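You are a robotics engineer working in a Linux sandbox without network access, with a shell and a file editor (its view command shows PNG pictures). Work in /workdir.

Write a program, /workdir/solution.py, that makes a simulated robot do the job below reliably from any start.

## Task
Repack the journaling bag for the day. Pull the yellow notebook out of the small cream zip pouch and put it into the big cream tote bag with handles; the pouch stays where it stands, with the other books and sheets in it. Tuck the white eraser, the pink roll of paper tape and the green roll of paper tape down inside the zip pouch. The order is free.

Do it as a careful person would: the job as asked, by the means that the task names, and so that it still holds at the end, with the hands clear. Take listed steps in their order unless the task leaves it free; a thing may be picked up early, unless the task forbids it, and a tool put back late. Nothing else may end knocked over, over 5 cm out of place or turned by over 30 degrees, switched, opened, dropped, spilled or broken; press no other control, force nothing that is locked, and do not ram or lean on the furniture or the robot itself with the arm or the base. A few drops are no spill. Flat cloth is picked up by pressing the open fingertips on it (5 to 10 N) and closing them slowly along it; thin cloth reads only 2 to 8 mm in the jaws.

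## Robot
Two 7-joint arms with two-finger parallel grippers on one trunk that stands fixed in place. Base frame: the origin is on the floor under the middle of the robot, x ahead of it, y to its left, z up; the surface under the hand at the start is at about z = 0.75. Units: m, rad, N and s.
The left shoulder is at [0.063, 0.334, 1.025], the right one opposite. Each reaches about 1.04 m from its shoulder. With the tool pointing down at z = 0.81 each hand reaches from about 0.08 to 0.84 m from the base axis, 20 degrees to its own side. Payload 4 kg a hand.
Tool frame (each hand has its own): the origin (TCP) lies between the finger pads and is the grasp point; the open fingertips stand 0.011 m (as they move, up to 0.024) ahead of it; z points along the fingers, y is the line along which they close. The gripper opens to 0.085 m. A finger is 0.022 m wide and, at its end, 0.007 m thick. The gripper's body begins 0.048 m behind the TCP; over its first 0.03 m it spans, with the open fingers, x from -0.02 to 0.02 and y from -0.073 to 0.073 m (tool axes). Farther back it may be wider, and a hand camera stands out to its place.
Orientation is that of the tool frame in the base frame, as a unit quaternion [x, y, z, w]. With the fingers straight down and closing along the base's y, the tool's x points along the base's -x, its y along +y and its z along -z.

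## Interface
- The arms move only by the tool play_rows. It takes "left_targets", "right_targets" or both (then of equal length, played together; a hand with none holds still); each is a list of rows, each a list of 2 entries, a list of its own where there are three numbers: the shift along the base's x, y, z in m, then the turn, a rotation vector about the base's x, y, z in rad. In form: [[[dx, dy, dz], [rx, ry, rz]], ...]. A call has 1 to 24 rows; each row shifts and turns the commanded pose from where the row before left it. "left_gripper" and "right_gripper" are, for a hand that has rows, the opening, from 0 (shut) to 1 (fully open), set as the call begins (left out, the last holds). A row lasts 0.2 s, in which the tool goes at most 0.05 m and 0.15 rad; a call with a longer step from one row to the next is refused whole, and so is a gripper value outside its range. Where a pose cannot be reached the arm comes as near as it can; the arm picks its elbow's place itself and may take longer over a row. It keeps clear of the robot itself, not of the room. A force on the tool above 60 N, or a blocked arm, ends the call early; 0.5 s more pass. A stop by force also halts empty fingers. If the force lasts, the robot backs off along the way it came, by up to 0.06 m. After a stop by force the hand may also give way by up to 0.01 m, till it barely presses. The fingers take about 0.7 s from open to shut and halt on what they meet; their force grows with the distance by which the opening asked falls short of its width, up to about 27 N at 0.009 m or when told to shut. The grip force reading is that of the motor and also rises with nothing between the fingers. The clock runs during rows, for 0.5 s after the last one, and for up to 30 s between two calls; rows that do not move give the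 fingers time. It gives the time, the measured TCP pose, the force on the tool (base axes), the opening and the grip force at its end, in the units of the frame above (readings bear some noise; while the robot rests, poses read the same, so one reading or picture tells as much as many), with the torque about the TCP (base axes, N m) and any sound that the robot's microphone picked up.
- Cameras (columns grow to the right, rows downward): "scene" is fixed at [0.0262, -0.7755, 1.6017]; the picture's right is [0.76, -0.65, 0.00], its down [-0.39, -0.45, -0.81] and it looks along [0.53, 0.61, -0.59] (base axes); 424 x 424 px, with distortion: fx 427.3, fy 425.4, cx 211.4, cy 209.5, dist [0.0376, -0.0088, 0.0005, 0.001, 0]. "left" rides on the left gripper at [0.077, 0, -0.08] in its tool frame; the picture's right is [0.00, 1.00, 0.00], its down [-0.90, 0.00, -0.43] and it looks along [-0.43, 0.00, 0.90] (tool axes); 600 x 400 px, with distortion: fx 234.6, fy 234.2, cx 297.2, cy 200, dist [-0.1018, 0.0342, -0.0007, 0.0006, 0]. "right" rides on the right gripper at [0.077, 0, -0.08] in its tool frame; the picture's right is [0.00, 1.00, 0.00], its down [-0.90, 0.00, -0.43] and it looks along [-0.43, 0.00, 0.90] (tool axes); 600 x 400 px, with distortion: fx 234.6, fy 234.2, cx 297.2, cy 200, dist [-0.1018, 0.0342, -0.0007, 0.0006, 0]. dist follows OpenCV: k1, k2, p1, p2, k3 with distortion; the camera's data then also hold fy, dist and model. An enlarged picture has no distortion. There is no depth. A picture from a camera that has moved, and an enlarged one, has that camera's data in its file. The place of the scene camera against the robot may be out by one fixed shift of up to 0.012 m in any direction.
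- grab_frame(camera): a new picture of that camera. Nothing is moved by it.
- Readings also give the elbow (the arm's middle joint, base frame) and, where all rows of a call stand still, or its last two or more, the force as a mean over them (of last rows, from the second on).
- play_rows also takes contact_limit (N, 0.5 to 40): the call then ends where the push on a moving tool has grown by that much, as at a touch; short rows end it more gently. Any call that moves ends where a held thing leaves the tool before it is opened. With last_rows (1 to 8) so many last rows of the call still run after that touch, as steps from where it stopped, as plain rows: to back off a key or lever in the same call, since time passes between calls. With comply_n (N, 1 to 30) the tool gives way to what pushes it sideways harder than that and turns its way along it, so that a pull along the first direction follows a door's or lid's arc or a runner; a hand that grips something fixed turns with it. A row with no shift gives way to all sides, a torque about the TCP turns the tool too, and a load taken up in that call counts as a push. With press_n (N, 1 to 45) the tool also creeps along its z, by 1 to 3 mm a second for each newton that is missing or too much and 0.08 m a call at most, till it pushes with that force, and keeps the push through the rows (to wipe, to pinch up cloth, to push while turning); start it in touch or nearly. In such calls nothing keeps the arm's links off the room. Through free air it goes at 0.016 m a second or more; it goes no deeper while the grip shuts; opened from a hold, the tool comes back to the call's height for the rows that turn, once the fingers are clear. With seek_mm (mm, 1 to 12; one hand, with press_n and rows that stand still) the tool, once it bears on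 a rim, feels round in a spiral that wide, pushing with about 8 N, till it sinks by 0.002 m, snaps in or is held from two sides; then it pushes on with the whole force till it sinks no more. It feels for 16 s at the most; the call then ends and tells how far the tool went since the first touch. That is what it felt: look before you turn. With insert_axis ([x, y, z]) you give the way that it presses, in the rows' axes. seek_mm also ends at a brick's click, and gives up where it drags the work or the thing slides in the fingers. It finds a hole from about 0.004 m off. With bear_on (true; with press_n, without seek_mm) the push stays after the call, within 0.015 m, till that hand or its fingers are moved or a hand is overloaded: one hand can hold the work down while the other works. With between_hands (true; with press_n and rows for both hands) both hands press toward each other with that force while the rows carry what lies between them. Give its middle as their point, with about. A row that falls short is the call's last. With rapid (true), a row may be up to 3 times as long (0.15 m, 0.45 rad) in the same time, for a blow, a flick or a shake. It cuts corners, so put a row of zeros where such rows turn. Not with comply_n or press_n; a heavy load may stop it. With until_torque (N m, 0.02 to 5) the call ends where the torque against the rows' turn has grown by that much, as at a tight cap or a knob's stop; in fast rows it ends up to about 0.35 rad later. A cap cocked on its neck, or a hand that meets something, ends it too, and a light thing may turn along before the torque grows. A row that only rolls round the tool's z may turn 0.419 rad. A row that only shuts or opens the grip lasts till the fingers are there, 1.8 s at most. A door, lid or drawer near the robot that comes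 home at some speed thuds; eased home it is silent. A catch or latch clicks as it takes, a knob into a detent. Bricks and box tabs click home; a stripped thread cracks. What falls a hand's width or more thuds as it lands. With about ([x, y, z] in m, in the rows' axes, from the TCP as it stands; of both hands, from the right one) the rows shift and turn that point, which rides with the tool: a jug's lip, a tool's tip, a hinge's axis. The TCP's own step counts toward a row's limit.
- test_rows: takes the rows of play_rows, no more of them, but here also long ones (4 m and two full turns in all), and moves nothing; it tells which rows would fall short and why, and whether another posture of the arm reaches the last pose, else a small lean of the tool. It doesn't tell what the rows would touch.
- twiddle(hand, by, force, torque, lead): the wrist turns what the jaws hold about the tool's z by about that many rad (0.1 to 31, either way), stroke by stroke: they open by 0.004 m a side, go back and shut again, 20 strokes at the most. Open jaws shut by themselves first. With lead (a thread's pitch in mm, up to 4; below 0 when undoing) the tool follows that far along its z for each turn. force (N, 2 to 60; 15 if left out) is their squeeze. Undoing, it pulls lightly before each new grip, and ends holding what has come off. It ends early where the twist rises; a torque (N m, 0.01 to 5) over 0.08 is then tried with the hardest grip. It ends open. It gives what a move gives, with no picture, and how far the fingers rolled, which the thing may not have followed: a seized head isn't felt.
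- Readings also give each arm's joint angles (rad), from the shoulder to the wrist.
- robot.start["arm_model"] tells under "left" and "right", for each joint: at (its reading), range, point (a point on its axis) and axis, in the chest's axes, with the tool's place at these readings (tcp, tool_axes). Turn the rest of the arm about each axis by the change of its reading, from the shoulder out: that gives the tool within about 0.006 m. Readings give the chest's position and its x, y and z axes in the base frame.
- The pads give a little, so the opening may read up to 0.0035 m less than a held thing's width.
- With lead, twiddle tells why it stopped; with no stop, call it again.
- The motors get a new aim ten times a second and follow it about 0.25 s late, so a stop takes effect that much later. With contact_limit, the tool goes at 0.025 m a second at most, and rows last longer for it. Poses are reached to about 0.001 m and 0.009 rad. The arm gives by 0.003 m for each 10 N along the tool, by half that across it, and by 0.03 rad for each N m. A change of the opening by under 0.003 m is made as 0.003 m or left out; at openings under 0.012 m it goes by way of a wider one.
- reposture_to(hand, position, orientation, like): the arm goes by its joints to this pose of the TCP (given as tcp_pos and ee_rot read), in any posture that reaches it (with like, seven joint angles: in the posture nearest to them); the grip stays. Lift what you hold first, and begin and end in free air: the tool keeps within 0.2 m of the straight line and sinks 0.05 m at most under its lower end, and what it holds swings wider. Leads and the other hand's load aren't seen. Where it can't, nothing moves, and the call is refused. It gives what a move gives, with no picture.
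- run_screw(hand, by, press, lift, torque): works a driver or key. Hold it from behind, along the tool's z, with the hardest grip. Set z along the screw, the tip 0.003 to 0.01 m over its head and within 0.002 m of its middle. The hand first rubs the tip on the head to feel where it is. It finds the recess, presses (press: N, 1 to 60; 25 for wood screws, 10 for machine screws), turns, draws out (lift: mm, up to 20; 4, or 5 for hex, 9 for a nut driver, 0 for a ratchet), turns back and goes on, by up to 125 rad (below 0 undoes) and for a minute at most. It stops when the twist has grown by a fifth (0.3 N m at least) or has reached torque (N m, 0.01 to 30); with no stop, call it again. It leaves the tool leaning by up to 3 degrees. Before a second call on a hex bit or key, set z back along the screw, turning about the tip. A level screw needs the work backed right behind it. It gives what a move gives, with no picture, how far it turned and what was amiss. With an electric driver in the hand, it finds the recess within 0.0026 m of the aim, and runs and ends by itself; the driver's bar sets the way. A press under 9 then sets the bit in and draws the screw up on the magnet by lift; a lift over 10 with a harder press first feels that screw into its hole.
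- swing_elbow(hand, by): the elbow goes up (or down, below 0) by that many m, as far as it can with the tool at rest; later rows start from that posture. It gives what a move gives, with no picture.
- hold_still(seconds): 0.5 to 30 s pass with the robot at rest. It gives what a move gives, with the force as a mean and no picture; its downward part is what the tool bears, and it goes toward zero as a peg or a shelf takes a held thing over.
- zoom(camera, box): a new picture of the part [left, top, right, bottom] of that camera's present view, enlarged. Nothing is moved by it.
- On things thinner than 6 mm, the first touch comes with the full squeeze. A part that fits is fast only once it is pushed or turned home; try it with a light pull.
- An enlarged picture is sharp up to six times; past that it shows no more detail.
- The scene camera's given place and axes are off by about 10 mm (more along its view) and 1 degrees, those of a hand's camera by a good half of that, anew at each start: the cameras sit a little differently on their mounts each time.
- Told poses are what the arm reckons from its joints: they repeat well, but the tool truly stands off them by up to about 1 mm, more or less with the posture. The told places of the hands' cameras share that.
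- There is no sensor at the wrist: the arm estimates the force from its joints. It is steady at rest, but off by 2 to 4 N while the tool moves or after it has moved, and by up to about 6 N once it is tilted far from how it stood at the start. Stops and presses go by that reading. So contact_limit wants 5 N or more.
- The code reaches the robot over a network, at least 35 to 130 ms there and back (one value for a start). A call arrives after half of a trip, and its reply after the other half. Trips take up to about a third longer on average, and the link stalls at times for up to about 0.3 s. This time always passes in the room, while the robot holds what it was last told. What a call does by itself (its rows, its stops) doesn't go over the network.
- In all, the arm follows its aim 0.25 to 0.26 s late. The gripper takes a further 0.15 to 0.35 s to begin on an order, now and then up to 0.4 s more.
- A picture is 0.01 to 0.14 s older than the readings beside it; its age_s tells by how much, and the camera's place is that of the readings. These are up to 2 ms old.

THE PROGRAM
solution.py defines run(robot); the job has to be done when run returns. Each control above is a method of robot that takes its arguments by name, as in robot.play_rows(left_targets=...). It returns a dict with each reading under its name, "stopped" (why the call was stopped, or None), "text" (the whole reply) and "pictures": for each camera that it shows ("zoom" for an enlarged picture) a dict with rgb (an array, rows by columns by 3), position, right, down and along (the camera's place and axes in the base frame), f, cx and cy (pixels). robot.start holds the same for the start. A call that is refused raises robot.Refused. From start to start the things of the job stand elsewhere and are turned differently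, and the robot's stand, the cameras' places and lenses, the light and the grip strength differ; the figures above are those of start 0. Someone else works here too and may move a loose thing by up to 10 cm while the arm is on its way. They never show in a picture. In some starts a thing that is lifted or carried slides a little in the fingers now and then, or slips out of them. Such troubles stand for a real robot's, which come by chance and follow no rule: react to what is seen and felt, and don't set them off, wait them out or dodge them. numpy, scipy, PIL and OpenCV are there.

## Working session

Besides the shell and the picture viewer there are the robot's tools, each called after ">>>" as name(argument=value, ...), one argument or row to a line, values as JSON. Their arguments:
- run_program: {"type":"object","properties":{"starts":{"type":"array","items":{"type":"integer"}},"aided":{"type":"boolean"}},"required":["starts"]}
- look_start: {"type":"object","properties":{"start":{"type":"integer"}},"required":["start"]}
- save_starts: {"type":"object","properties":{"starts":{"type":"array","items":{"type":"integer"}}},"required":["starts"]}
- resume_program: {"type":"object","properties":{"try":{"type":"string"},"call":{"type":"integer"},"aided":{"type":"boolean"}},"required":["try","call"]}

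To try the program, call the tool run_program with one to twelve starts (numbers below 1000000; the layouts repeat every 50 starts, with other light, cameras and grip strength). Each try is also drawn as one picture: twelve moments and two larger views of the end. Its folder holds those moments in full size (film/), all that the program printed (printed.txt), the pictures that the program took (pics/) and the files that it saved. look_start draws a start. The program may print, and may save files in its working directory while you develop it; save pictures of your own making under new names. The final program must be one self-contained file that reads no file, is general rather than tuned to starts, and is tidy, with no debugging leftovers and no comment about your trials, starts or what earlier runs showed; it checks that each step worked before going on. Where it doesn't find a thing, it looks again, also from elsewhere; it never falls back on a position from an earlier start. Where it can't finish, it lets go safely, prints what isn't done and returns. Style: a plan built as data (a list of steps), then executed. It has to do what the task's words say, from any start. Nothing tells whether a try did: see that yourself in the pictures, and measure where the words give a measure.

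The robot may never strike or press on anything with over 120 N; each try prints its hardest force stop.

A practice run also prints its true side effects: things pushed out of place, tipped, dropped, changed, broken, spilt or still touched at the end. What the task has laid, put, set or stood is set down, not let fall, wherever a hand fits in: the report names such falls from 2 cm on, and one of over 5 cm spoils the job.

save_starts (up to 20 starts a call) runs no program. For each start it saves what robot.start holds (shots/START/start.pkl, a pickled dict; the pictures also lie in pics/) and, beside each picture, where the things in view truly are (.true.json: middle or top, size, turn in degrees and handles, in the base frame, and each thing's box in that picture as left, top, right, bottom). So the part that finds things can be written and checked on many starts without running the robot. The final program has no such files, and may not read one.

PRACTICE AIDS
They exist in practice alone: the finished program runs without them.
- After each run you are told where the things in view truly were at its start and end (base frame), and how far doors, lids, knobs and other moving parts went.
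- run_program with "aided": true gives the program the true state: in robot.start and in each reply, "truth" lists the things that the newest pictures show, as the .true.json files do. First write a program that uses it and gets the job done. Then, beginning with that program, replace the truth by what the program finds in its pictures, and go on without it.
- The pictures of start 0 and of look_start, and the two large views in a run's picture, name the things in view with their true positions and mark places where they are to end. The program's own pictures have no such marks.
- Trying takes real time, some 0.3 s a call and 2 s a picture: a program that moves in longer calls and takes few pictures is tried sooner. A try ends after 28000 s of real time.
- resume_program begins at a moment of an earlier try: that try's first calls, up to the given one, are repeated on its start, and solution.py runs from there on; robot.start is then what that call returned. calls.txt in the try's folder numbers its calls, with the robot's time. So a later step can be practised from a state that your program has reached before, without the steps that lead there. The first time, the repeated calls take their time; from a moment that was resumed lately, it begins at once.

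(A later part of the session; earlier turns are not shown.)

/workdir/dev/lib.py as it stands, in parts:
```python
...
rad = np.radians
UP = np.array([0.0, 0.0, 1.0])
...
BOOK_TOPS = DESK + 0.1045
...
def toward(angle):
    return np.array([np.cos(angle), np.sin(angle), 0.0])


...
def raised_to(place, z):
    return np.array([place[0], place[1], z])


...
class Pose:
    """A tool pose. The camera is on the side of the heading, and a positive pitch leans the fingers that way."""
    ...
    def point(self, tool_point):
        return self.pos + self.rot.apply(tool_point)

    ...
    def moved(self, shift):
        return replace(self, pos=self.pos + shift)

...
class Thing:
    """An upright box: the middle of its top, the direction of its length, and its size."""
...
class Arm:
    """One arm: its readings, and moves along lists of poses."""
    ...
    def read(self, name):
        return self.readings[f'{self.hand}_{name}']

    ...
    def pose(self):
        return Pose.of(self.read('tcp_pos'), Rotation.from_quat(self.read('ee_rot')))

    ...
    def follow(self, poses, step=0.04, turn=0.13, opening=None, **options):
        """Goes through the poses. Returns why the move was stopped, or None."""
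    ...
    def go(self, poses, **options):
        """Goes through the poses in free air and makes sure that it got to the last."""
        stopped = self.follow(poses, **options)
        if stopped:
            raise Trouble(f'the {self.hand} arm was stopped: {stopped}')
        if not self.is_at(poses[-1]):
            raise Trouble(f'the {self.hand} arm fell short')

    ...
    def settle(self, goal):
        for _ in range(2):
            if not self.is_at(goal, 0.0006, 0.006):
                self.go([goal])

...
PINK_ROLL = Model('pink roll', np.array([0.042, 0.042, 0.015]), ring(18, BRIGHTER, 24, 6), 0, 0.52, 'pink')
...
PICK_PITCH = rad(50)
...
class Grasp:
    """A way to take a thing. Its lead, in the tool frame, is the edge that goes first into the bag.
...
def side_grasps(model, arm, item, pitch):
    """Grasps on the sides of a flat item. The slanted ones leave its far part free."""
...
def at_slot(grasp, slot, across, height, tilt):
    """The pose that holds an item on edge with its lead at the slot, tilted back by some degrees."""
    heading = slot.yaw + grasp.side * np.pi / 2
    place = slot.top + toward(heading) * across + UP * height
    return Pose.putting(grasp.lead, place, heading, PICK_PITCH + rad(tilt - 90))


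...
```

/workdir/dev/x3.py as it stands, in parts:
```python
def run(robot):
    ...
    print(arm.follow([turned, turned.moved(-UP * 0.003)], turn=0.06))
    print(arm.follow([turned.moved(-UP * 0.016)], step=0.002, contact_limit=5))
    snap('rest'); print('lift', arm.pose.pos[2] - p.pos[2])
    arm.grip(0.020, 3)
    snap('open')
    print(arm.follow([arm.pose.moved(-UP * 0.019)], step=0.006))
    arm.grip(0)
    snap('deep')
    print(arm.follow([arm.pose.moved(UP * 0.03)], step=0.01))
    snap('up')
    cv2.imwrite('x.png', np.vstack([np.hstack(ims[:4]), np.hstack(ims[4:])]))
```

>>> resume_program(
  try="029_start246",
  call=32,
  aided=true,
)

```text
start 246: the program ran to its end; ended at 113 s after 13 calls; force stops 0; side effects: yellow notebook is still touched; yellow notebook cover is still touched; picture: runs/030_start246/film.png
truly, at the start (base frame, m): yellow notebook middle [0.677, -0.056, 0.808], turned 82.0 degrees; canvas tote bag middle [0.968, 0.124, 0.834]; eraser middle [0.644, 0.039, 0.756], turned 165.0 degrees; canvas zip pouch middle [0.671, -0.055, 0.808]; washi tape roll middle [0.528, -0.081, 0.757], turned -37.0 degrees; washi tape roll middle [0.72, 0.018, 0.757], turned 84.0 degrees
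truly, at the end (base frame, m): yellow notebook middle [0.677, -0.056, 0.815], turned 80.0 degrees; canvas tote bag middle [0.968, 0.124, 0.834]; eraser middle [0.644, 0.039, 0.756], turned 165.0 degrees; canvas zip pouch middle [0.671, -0.055, 0.808]; washi tape roll middle [0.528, -0.081, 0.757], turned -37.0 degrees; washi tape roll middle [0.72, 0.018, 0.757], turned 84.0 degrees; yellow notebook cover middle [0.678, -0.049, 0.814], turned to -0.0 degrees (shut 0.0, open 180.0); grey notebook cover middle [0.671, -0.062, 0.803], turned to -0.0 degrees (shut 0.0, open 180.0); sticker sheet middle [0.663, -0.079, 0.807], its own corners [[0.605, -0.073, 0.751], [0.72, -0.089, 0.751], [0.72, -0.085, 0.862], [0.606, -0.069, 0.862]], 10% lying open; white memo book middle [0.681, -0.04, 0.803], turned -97.0 degrees; kraft card middle [0.666, -0.084, 0.807], its own corners [[0.621, -0.077, 0.751], [0.711, -0.089, 0.751], [0.711, -0.089, 0.863], [0.622, -0.078, 0.863]], 12% lying open; white memo book cover middle [0.681, -0.034, 0.804], turned to -0.0 degrees (shut 0.0, open 180.0); sticker sheet middle [0.663, -0.078, 0.805], its own corners [[0.602, -0.071, 0.751], [0.723, -0.087, 0.751], [0.724, -0.084, 0.859], [0.603, -0.068, 0.859]], 10% lying open; grey notebook middle [0.67, -0.07, 0.802], turned 83.0 degrees; zip pull middle [0.758, -0.078, 0.877], turned to -5.5 degrees (shut 0.0, open 25.0); pouch zip slider middle [0.763, -0.064, 0.875], turned 167.0 degrees
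truly, parts that move: flowered planner strap turns from 0 (shut) to 90 (open) degrees: -0 at the start, -0 to -0 on the way, -0 at the end; pink sticker book cover turns from 0 (shut) to 180 (open) degrees: -0 at the start, -0 to -0 on the way, -0 at the end; zip pull turns from 0 (shut) to 25 (open) degrees: -5.7 at the start, -5.7 to -5.5 on the way, -5.5 at the end; lobster clasp turns from 0 (shut) to 110 (open) degrees: -1.8 at the start, -1.8 to -1.8 on the way, -1.8 at the end; grey notebook cover turns from 0 (shut) to 180 (open) degrees: -0 at the start, -0 to -0 on the way, -0 at the end; yellow notebook cover turns from 0 (shut) to 180 (open) degrees: 0 at the start, 0 to 0 on the way, -0 at the end; flowered planner cover turns from 0 (shut) to 180 (open) degrees: 0 at the start, 0 to 0 on the way, 0 at the end; black journal cover turns from 0 (shut) to 180 (open) degrees: 1 at the start, 1 to 1 on the way, 1 at the end
start z 892.6 y -52.6 w 21.6 [0.8, 0.1, -0.8] 0.1 [([0.677, -0.056, 0.808], 90), ([0.679, -0.04, 0.803], 90), ([0.671, -0.055, 0.808], None)] None
down z 880.6 y -53.4 w 21.6 [0.9, 1.5, 5.5] 0.0 [([0.677, -0.056, 0.808], 90), ([0.681, -0.04, 0.803], 89), ([0.671, -0.055, 0.808], None)] stopped in row 9 (left hand): the force 
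wait z 880.9 y -53.3 w 21.6 [1.5, 1.3, 1.9] 0.2 [([0.677, -0.056, 0.808], 90), ([0.681, -0.04, 0.803], 89), ([0.671, -0.055, 0.808], None)] None
pinch z 881.0 y -53.1 w 13.7 [1.7, 0.7, 0.7] 18.5 [([0.677, -0.056, 0.808], 91), ([0.681, -0.041, 0.803], 89), ([0.671, -0.055, 0.808], None)] None
wait z 881.0 y -53.0 w 13.2 [0.4, -0.1, 1.5] 18.2 [([0.677, -0.056, 0.808], 91), ([0.68, -0.041, 0.803], 89), ([0.671, -0.055, 0.808], None)] None
up8 z 887.6 y -52.9 w 13.2 [0.5, 0.7, -2.3] 18.4 [([0.677, -0.056, 0.815], 91), ([0.681, -0.04, 0.803], 89), ([0.671, -0.055, 0.808], None)] None
wait z 888.6 y -53.0 w 13.2 [0.6, 0.6, -2.2] 18.3 [([0.677, -0.056, 0.815], 91), ([0.681, -0.04, 0.803], 89), ([0.671, -0.055, 0.808], None)] None
```

```bash
cd /workdir/dev; cat > x6.py <<'E'
def run(robot):
    R = dict(robot.start); arm = Arm(robot, 'left', R)
    lead = next(side_grasps(PINK_ROLL, arm, Thing(np.array([0.5, 0, PINK_ROLL.level]), 0, PINK_ROLL.size), PICK_PITCH)).lead
    grasp = Grasp(PINK_ROLL, arm, None, 0.042, lead, 1)
    yaw = rad(-8); ac = toward(yaw + np.pi / 2); al = toward(yaw)
    ims = []
    def truth(tag=None):
        r = robot.grab_frame(camera='left')
        if tag:
            im = r['pictures']['left']['rgb'][100:400, 150:450, ::-1].copy(); im = (255 * (im / 255) ** 0.6).astype(np.uint8); cv2.putText(im, tag, (3, 16), 0, 0.5, (0, 255, 255), 1); ims.append(im)
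        return {t['name']: t for t in r['truth']}
    def faces(T):
        m = T.get('white memo book'); g = T.get('grey notebook cover')
        o = np.array([0.674, -0.056, 0])
        return [None if m is None else round((np.array(m['centre']) - o) @ ac * 1e3, 1), m and m['tilt'], None if g is None else round((np.array(g['handles'][0]) - o) @ ac * 1e3, 1)]
    def say(tag, r=None):
        T = truth(tag)
        print(tag, 'depth %.1f pitch %.0f w %.1f' % ((BOOK_TOPS - arm.pose.point(lead)[2]) * 1e3, np.degrees(arm.pose.pitch), arm.opening * 1e3), R['left_wrist_force'], faces(T), T['canvas zip pouch']['centre'], str(r)[:18])
    say('start')
    slot = Thing(raised_to(np.array([0.674, -0.056, 0]) - al * 0.012, BOOK_TOPS), yaw, None)
    for name, tilt in (('45', 45), ('35', 35)):
        arm.go([at_slot(grasp, slot, 0, 0.035, tilt)], step=0.02, turn=0.1)
        over = at_slot(grasp, slot, 0, 0.003, tilt); arm.go([over], step=0.01); arm.settle(over); say(name + ' over')
        deep = 0.015 * np.sin(rad(tilt)) + 0.002
        r = arm.follow([at_slot(grasp, slot, 0, -deep, tilt)], step=0.002, contact_limit=8); say('wedge', r)
        if r:
            r = arm.follow([at_slot(grasp, slot, 0, -deep, tilt)], step=0.002, contact_limit=5); say('wedge2', r)
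        r = arm.follow([at_slot(grasp, slot, -0.003, -0.010, 25), at_slot(grasp, slot, -0.006, -0.009, 10), at_slot(grasp, slot, -0.0075, -0.008, 0)], step=0.003, turn=0.06, contact_limit=8); say('upright', r)
        arm.go([arm.pose.moved(UP * 0.03)], step=0.01); say('out')
    while len(ims) % 6: ims.append(ims[0] * 0)
    cv2.imwrite('x.png', np.vstack([np.hstack(ims[i:i + 6]) for i in range(0, len(ims), 6)]))
E
cat lib.py x6.py > ../solution.py
```

```text
(no output)
```

>>> resume_program(
  try="029_start246",
  call=148,
  aided=true,
)

```text
start 246: the program crashed; ended at 313 s after 2 calls; force stops 0; side effects: washi pink is still touched; picture: runs/031_start246/film.png
truly, at the start (base frame, m): yellow notebook middle [0.677, -0.056, 0.808], turned 82.0 degrees; canvas tote bag middle [0.968, 0.124, 0.834]; eraser middle [0.644, 0.039, 0.756], turned 165.0 degrees; canvas zip pouch middle [0.671, -0.055, 0.808]; washi tape roll middle [0.528, -0.081, 0.757], turned -37.0 degrees; washi tape roll middle [0.72, 0.018, 0.757], turned 84.0 degrees
truly, at the end (base frame, m): yellow notebook middle [0.917, 0.138, 0.808], turned -180.0 degrees; canvas tote bag middle [0.967, 0.124, 0.834]; eraser middle [0.644, 0.039, 0.756], turned 165.0 degrees; canvas zip pouch middle [0.674, -0.056, 0.808]; washi tape roll middle [0.659, -0.069, 0.913], turned -161.0 degrees; washi tape roll middle [0.72, 0.018, 0.757], turned 84.0 degrees; pouch zip slider middle [0.767, -0.067, 0.874], turned 166.0 degrees; zip pull middle [0.764, -0.078, 0.868], turned to 25.0 degrees (shut 0.0, open 25.0); kraft card middle [0.668, -0.081, 0.807], its own corners [[0.623, -0.077, 0.751], [0.713, -0.089, 0.751], [0.713, -0.084, 0.863], [0.625, -0.072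, 0.863]], 12% lying open; sticker sheet middle [0.665, -0.079, 0.807], its own corners [[0.607, -0.073, 0.751], [0.722, -0.09, 0.751], [0.723, -0.084, 0.862], [0.608, -0.068, 0.862]], 11% lying open; sticker sheet middle [0.665, -0.078, 0.805], its own corners [[0.604, -0.071, 0.751], [0.725, -0.088, 0.751], [0.726, -0.085, 0.859], [0.605, -0.067, 0.859]], 11% lying open; grey notebook cover middle [0.674, -0.062, 0.803], turned to 0.0 degrees (shut 0.0, open 180.0); grey notebook middle [0.672, -0.07, 0.802], turned 82.0 degrees; key ring middle [0.763, -0.087, 0.852], turned to -21.0 degrees (shut 0.0, open 120.0); white memo book middle [0.687, -0.045, 0.803], turned -98.0 degrees; white memo book cover middle [0.688, -0.039, 0.804], turned to -0.0 degrees (shut 0.0, open 180.0)
truly, parts that move: yellow notebook cover turns from 0 (shut) to 180 (open) degrees: 0 at the start, 0 to 0 on the way, -0 at the end; zip pull turns from 0 (shut) to 25 (open) degrees: -5.6 at the start, -5.6 to 25 on the way, 25 at the end; grey notebook cover turns from 0 (shut) to 180 (open) degrees: -0 at the start, -0 to -0 on the way, 0 at the end; white memo book cover turns from 0 (shut) to 180 (open) degrees: -0 at the start, -0 to -0 on the way, -0 at the end; black sticker album cover turns from 0 (shut) to 180 (open) degrees: -0 at the start, -0 to -0 on the way, -0 at the end; key ring turns from 0 (shut) to 120 (open) degrees: -20.7 at the start, -22.1 to -20.7 on the way, -21 at the end; lobster clasp turns from 0 (shut) to 110 (open) degrees: -13.8 at the start, -13.8 to -12.4 on the way, -12.4 at the end; flowered planner strap turns from 0 (shut) to 90 (open) degrees: -0 at the start, -0 to -0 on the way, -0 at the end
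start depth -73.4 pitch -5 w 41.7 [0.5, 0.3, -1.8] [np.float64(12.7), 89, np.float64(-5.0)] [0.674, -0.056, 0.808] None
Traceback (most recent call last):
  File "solution.py", line 1111, in run
    arm.go([at_slot(grasp, slot, 0, 0.035, tilt)], step=0.02, turn=0.1)
    ~~~~~~^^^^^^^^^^^^^^^^^^^^^^^^^^^^^^^^^^^^^^^^^^^^^^^^^^^^^^^^^^^^^
  File "solution.py", line 224, in go
    raise Trouble(f'the {self.hand} arm fell short')
<run_path>.Trouble: the left arm fell short
```

View /workdir/runs/031_start246/x.png

```text
The path /workdir/runs/031_start246/x.png does not exist. Please provide a valid path.
```

```bash
cd /workdir/dev; python - <<'E'
s=open('x6.py').read()
s=s.replace("grasp = Grasp(PINK_ROLL, arm, None, 0.042, lead, 1)","grasp = Grasp(PINK_ROLL, arm, None, 0.042, lead, -1)")
s=s.replace("    for name, tilt in (('45', 45), ('35', 35)):","    arm.go([Pose(np.array([0.6, -0.02, 0.97]), rad(82)), Pose(np.array([0.6, -0.02, 0.97]), rad(-98), rad(5))])\n    for name, tilt in (('45', 45), ('55', 55)):")
s=s.replace("r = arm.follow([at_slot(grasp, slot, -0.003, -0.010, 25), at_slot(grasp, slot, -0.006, -0.009, 10), at_slot(grasp, slot, -0.0075, -0.008, 0)], step=0.003, turn=0.06, contact_limit=8); say('upright', r)","r = arm.follow([at_slot(grasp, slot, 0, -deep, tilt).moved(al * d) for d in (0.004, -0.004, 0)], step=0.003, contact_limit=8); say('wiggle', r)")
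s=s.replace("arm.go([at_slot(grasp, slot, 0, 0.035, tilt)], step=0.02, turn=0.1)","arm.follow([at_slot(grasp, slot, 0, 0.03, tilt)], step=0.02, turn=0.1)")
s=s.replace("arm.go([arm.pose.moved(UP * 0.03)], step=0.01)","arm.follow([arm.pose.moved(UP * 0.03)], step=0.01)")
open('x6.py','w').write(s)
E
cat lib.py x6.py > ../solution.py
```

```text
(no output)
```

>>> resume_program(
  try="029_start246",
  call=148,
  aided=true,
)

```text
start 246: the program ran to its end; ended at 338 s after 24 calls; force stops 0; side effects: washi pink is still touched; picture: runs/032_start246/film.png
truly, at the start (base frame, m): yellow notebook middle [0.677, -0.056, 0.808], turned 82.0 degrees; canvas tote bag middle [0.968, 0.124, 0.834]; eraser middle [0.644, 0.039, 0.756], turned 165.0 degrees; canvas zip pouch middle [0.671, -0.055, 0.808]; washi tape roll middle [0.528, -0.081, 0.757], turned -37.0 degrees; washi tape roll middle [0.72, 0.018, 0.757], turned 84.0 degrees
truly, at the end (base frame, m): yellow notebook middle [0.917, 0.138, 0.808], turned -180.0 degrees; canvas tote bag middle [0.967, 0.124, 0.834]; canvas zip pouch middle [0.674, -0.056, 0.808]; washi tape roll middle [0.664, -0.042, 0.888], turned 23.0 degrees; washi tape roll middle [0.72, 0.018, 0.757], turned 84.0 degrees; white memo book cover middle [0.685, -0.035, 0.804], turned to -0.0 degrees (shut 0.0, open 180.0); white memo book middle [0.684, -0.041, 0.803], turned -94.0 degrees; grey notebook cover middle [0.672, -0.064, 0.803], turned to 0.0 degrees (shut 0.0, open 180.0); sticker sheet middle [0.664, -0.081, 0.807], its own corners [[0.607, -0.075, 0.751], [0.722, -0.089, 0.751], [0.722, -0.087, 0.862], [0.607, -0.073, 0.862]], 8% lying open; kraft card middle [0.668, -0.083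, 0.807], its own corners [[0.623, -0.077, 0.751], [0.713, -0.089, 0.751], [0.713, -0.088, 0.863], [0.624, -0.077, 0.863]], 12% lying open; sticker sheet middle [0.664, -0.08, 0.805], its own corners [[0.604, -0.074, 0.751], [0.725, -0.086, 0.751], [0.725, -0.085, 0.859], [0.604, -0.072, 0.859]], 10% lying open; black sticker album cover middle [0.682, -0.029, 0.8], turned to -0.0 degrees (shut 0.0, open 180.0); grey notebook middle [0.672, -0.072, 0.802], turned 84.0 degrees; black sticker album middle [0.682, -0.031, 0.799], turned -102.0 degrees; pouch zip slider middle [0.767, -0.067, 0.874], turned 167.0 degrees; zip pull middle [0.764, -0.078, 0.868], turned to 25.0 degrees (shut 0.0, open 25.0)
truly, parts that move: zip pull turns from 0 (shut) to 25 (open) degrees: 25 at the start, 22.7 to 25 on the way, 25 at the end; key ring turns from 0 (shut) to 120 (open) degrees: -21 at the start, -21 to -13.5 on the way, -15.2 at the end; grey notebook cover turns from 0 (shut) to 180 (open) degrees: 0 at the start, 0 to 0 on the way, 0 at the end; lobster clasp turns from 0 (shut) to 110 (open) degrees: -12.4 at the start, -12.4 to -12.4 on the way, -12.4 at the end; white memo book cover turns from 0 (shut) to 180 (open) degrees: -0 at the start, -0 to -0 on the way, -0 at the end; black sticker album cover turns from 0 (shut) to 180 (open) degrees: -0 at the start, -0 to -0 on the way, -0 at the end
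start depth -73.2 pitch -5 w 41.7 [0.5, 0.3, -1.8] [np.float64(12.7), 89, np.float64(-5.0)] [0.674, -0.056, 0.808] None
45 over depth -2.9 pitch 5 w 41.7 [1.8, 0.1, 0.6] [np.float64(12.7), 89, np.float64(-5.0)] [0.674, -0.056, 0.808] None
wedge depth 11.9 pitch 5 w 41.7 [1.1, -0.4, 2.3] [np.float64(16.7), 93, np.float64(-11.2)] [0.674, -0.056, 0.808] None
wiggle depth 13.0 pitch 5 w 41.7 [0.5, -0.3, 0.6] [np.float64(16.5), 93, np.float64(-12.2)] [0.674, -0.056, 0.808] None
out depth -16.7 pitch 5 w 41.7 [-0.3, -0.7, 0.1] [np.float64(13.6), 90, np.float64(-7.1)] [0.674, -0.056, 0.808] None
55 over depth -3.1 pitch 15 w 41.7 [-0.4, -0.2, -1.4] [np.float64(13.6), 90, np.float64(-7.1)] [0.674, -0.056, 0.808] None
wedge depth 8.5 pitch 16 w 41.7 [0.3, -0.4, 0.8] [np.float64(16.5), 92, np.float64(-8.2)] [0.674, -0.055, 0.808] stopped in row 9 (
wedge2 depth 9.3 pitch 15 w 41.7 [0.3, -0.5, 0.0] [np.float64(17.7), 93, np.float64(-8.2)] [0.674, -0.055, 0.808] stopped in row 3 (
wiggle depth 14.5 pitch 15 w 41.7 [-0.5, -0.9, 1.5] [np.float64(22.3), 96, np.float64(-8.2)] [0.675, -0.053, 0.808] None
out depth -15.8 pitch 15 w 41.7 [0.8, -1.7, -1.2] [np.float64(16.2), 90, np.float64(-7.2)] [0.674, -0.056, 0.808] None
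```

View /workdir/runs/032_start246/x.png

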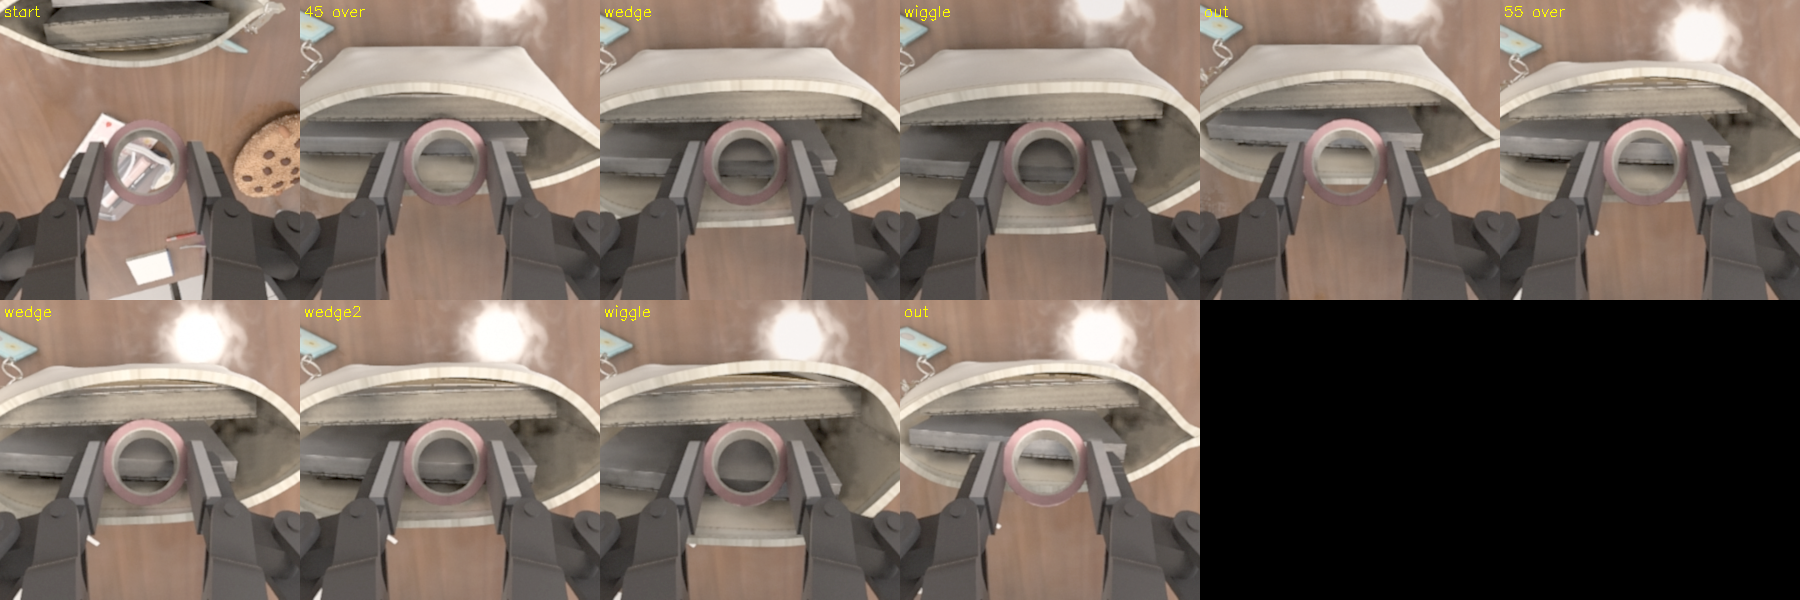

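```bash
cd /workdir/dev; wc -l *.py; cat build.sh; cat head.py arm.py
```

```text
   220 aid1.py
   233 aid2.py
   147 arm.py
   101 base.py
   119 cam.py
    22 d2.py
    29 data.py
    95 dbg.py
    26 e1.py
    23 e10.py
    38 e2.py
    20 e3.py
    17 e4.py
    17 e5.py
    18 e6.py
    25 e7.py
     5 e8.py
    33 e9.py
    40 feas.py
   157 find.py
    20 geo.py
    15 grid.py
   114 head.py
   552 job.py
   436 job_v1.py
    11 lay.py
  1089 lib.py
    10 mont.py
    12 show.py
    10 t1.py
     8 t10.py
    13 t11.py
    24 t12.py
    13 t13.py
    20 t14.py
    39 t15.py
    30 t16.py
    18 t17.py
    16 t18.py
    19 t19.py
    32 t2.py
    22 t20.py
    13 t3.py
    22 t4.py
     8 t5.py
    11 t6.py
    20 t7.py
    15 t8.py
    20 t9.py
    19 x1.py
    23 x2.py
    34 x3.py
    22 x4.py
    13 x5.py
    32 x6.py
  4160 total
cd /workdir/dev; cat head.py arm.py cam.py find.py job.py > lib.py; cat lib.py dbg.py > ../solution.py; python -m py_compile ../solution.py
"""Repack the journaling bag: yellow notebook into the tote, eraser and tape rolls into the zip pouch."""
from contextlib import suppress
from dataclasses import dataclass, replace
from functools import cache
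from itertools import combinations, product

import cv2
import numpy as np
from scipy import ndimage
from scipy.optimize import least_squares
from scipy.spatial.transform import Rotation

rad = np.radians
UP = np.array([0.0, 0.0, 1.0])
DESK = 0.75
BOOK_TOPS = DESK + 0.1045

FINGERS_DOWN = Rotation.from_quat([1, 0, 0, 0])
CAMERA = np.array([0.077, 0.0, -0.08])
CAMERA_TILT = rad(25.5)
FULL_OPENING = 0.085
TIP_AHEAD = 0.024
TIP_HALF_WIDTH = 0.011
WRIST = np.array([0.0, 0.0, -0.309])
NEAREST_WRIST, FARTHEST_WRIST = 0.28, 0.725
# Spheres that cover a hand: x, y, z in the tool frame, and radius.
HAND = np.array([[0, 0.035, 0.005, 0.018], [0, -0.035, 0.005, 0.018], [0, 0.048, -0.05, 0.025], [0, -0.048, -0.05, 0.025],
                 [0, 0, -0.1, 0.045], [0, 0, -0.16, 0.045], [0, 0, -0.23, 0.05], [0, 0, -0.31, 0.06],
                 [0.077, 0, -0.085, 0.03], [0.06, 0, -0.17, 0.045]])


class Trouble(Exception):
    """A step did not work out."""


# ---------------------------------------------------------------- geometry

def wrap(angle, period=2 * np.pi):
    return (angle + period / 2) % period - period / 2


def toward(angle):
    return np.array([np.cos(angle), np.sin(angle), 0.0])


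def bearing(vector):
    return np.arctan2(vector[1], vector[0])


def raised_to(place, z):
    return np.array([place[0], place[1], z])


@dataclass(eq=False)
class Pose:
    """A tool pose. The camera is on the side of the heading, and a positive pitch leans the fingers that way."""
    pos: np.ndarray
    heading: float = 0.0
    pitch: float = 0.0
    roll: float = 0.0

    @classmethod
    def of(cls, pos, rot):
        heading, nod, roll = (rot * FINGERS_DOWN.inv()).as_euler('ZYX')
        return cls(np.array(pos, float), heading, -nod, roll)

    @classmethod
    def putting(cls, tool_point, place, *angles):
        """The pose with these angles that brings a point of the tool frame to a place."""
        return cls(place - cls(np.zeros(3), *angles).point(tool_point), *angles)

    @property
    def rot(self):
        return Rotation.from_euler('ZYX', [self.heading, -self.pitch, self.roll]) * FINGERS_DOWN

    def point(self, tool_point):
        return self.pos + self.rot.apply(tool_point)

    def local(self, place):
        return self.rot.inv().apply(place - self.pos)

    def moved(self, shift):
        return replace(self, pos=self.pos + shift)

    def at_height(self, z):
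        return replace(self, pos=raised_to(self.pos, z))


@dataclass(eq=False)
class Thing:
    """An upright box: the middle of its top, the direction of its length, and its size."""
    top: np.ndarray
    yaw: float
    size: np.ndarray

    @property
    def along(self):
        return toward(self.yaw)

    @property
    def across(self):
        return toward(self.yaw + np.pi / 2)

    def distance(self, points):
        d = points - self.top
        outside = np.stack([abs(d @ self.along) - self.size[0] / 2, abs(d @ self.across) - self.size[1] / 2, d[..., 2]])
        return np.linalg.norm(np.maximum(outside, 0), axis=0)


def clearance(pose, things, spheres=HAND):
    centres = pose.point(spheres[:, :3])
    return min(((thing.distance(centres) - spheres[:, 3]).min() for thing in things), default=1.0)


# ---------------------------------------------------------------- arms


class Arm:
    """One arm: its readings, and moves along lists of poses."""

    def __init__(self, robot, hand, readings):
        self.robot, self.hand, self.readings = robot, hand, readings
        self.side = 1 if hand == 'left' else -1
        self.shoulder = np.add(robot.start['chest position'], [0.06, 0.333 * self.side, 0.0])
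        self.mount = np.zeros(6)
        self.asked = FULL_OPENING
        self.rest = Pose(np.array([0.35, 0.48 * self.side, 1.2]), 0.4 * self.side, rad(15))

    def call(self, control, **arguments):
        reply = getattr(self.robot, control)(**arguments)
        self.readings.update(reply)
        return reply

    def read(self, name):
        return self.readings[f'{self.hand}_{name}']

    @property
    def pose(self):
        return Pose.of(self.read('tcp_pos'), Rotation.from_quat(self.read('ee_rot')))

    @property
    def opening(self):
        return self.read('grip_width')

    def stretch(self, pose):
        return np.linalg.norm(pose.point(WRIST) - self.shoulder)

    def twist(self, pose):
        """The heading against the arm's own direction; the wrist cannot turn through half a circle from it."""
        return wrap(pose.heading - bearing(pose.pos - self.shoulder))

    def eased(self, pose, pivot=(0, 0, 0)):
        """The pose, leaned about a point of the tool toward the shoulder if it is out of reach as it stands."""
        place = pose.point(pivot)
        axis = np.cross(pose.point(WRIST) - place, self.shoulder - place)
        nudge = Rotation.from_rotvec(axis / np.linalg.norm(axis) * rad(1))
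        for _ in range(60):
            if self.stretch(pose) <= FARTHEST_WRIST:
                break
            rot = nudge * pose.rot
            pose = Pose.of(place - rot.apply(pivot), rot)
        return pose

    def view(self, place, rise):
        """A pose from which the camera looks down on a place, as nearly from above as the arm reaches."""
        heading = bearing(place - self.shoulder)
        for lean in np.linspace(0, 1, 21):
            spot = place + UP * rise - toward(heading) * 0.2 * lean ** 3
            pose = Pose.putting(CAMERA, spot, heading, CAMERA_TILT + rad(40) * min(1, 1.4 * lean))
            if self.stretch(pose) < FARTHEST_WRIST - 0.02:
                break
        return pose

    def between(self, poses, step, turn):
        """Poses about a step or a turn apart that lead from the first pose through the others."""
        out = [poses[0]]
        for a, b in zip(poses, poses[1:]):
            swing = wrap(bearing(b.pos - self.shoulder) - bearing(a.pos - self.shoulder))
            turns = np.array([self.twist(b) - self.twist(a) + swing, b.pitch - a.pitch, b.roll - a.roll])
            if abs(wrap(turns[0])) < 0.3:
                turns[0] = wrap(turns[0])
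            angle = np.hypot(abs(turns[0]) + abs(turns[2]), turns[1])
            count = int(max(np.linalg.norm(b.pos - a.pos) / step, angle / turn)) + 1
            for share in np.arange(1, count) / count:
                angles = np.add([a.heading, a.pitch, a.roll], share * turns)
                out.append(self.eased(Pose(a.pos + share * (b.pos - a.pos), *angles)))
            out.append(b)
        return out

    def rows(self, poses, step, turn):
        rows = []
        path = self.between([self.pose, *poses], step, turn)
        for a, b in zip(path, path[1:]):
            shift, rotation = b.pos - a.pos, (b.rot * a.rot.inv()).as_rotvec()
            parts = int(np.linalg.norm(rotation) / (turn * 1.14)) + 1
            rows += [[(shift / parts).tolist(), (rotation / parts).tolist()]] * parts
        return rows

    def can_follow(self, poses):
        try:
            reply = self.robot.test_rows(**{f'{self.hand}_targets': self.rows(poses, 0.5, 0.7)})
        except self.robot.Refused:
            return False
        return 'fall short' not in reply['text']

    def follow(self, poses, step=0.04, turn=0.13, opening=None, **options):
        """Goes through the poses. Returns why the move was stopped, or None."""
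        rows = self.rows(poses, step, turn)
        if opening is not None:
            self.asked = opening
            options[f'{self.hand}_gripper'] = opening / FULL_OPENING
        for first in range(0, len(rows), 24):
            reply = self.call('play_rows', **{f'{self.hand}_targets': rows[first:first + 24]}, **options)
            if reply['stopped'] or 'out of reach' in reply['text']:
                return reply['stopped']
        return None

    def go(self, poses, **options):
        """Goes through the poses in free air and makes sure that it got to the last."""
        stopped = self.follow(poses, **options)
        if stopped:
            raise Trouble(f'the {self.hand} arm was stopped: {stopped}')
        if not self.is_at(poses[-1]):
            raise Trouble(f'the {self.hand} arm fell short')

    def is_at(self, goal, shift=0.006, turn=0.04):
        now = self.pose
        return np.linalg.norm(now.pos - goal.pos) < shift and (now.rot * goal.rot.inv()).magnitude() < turn

    def settle(self, goal):
        for _ in range(2):
            if not self.is_at(goal, 0.0006, 0.006):
                self.go([goal])

    def lower(self, goal, beyond=0.0, slack=0.003, step=0.003, limit=5):
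        """Feels its way down to a pose, or a little beyond. Returns how far above the pose it came to rest."""
        for _ in range(2):
            self.follow([goal.moved(-UP * beyond)], step=step, contact_limit=limit)
            height = self.pose.pos[2] - goal.pos[2]
            if height < slack:
                break
        return height

    def unwind(self, goal):
        """Goes to a high pose by way of the joints, so that the arm is in its usual posture there."""
        usual = [-self.side * bearing(goal.pos - self.shoulder), 0.3, 0, 1.2, 0, 1.6, -self.side * self.twist(goal)]
        try:
            self.call('reposture_to', hand=self.hand, position=goal.pos.tolist(), orientation=goal.rot.as_quat().tolist(), like=usual)
        except self.robot.Refused:
            self.follow([goal])

    def grip(self, opening):
        self.asked = min(opening, FULL_OPENING)
        still = [[[0, 0, 0], [0, 0, 0]]] * 4
        self.call('play_rows', **{f'{self.hand}_targets': still, f'{self.hand}_gripper': self.asked / FULL_OPENING})

    def look(self):
        self.call('hold_still', seconds=0.5)
        return Shot(self.call('grab_frame', camera=self.hand)['pictures'][self.hand], self.mount)
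```

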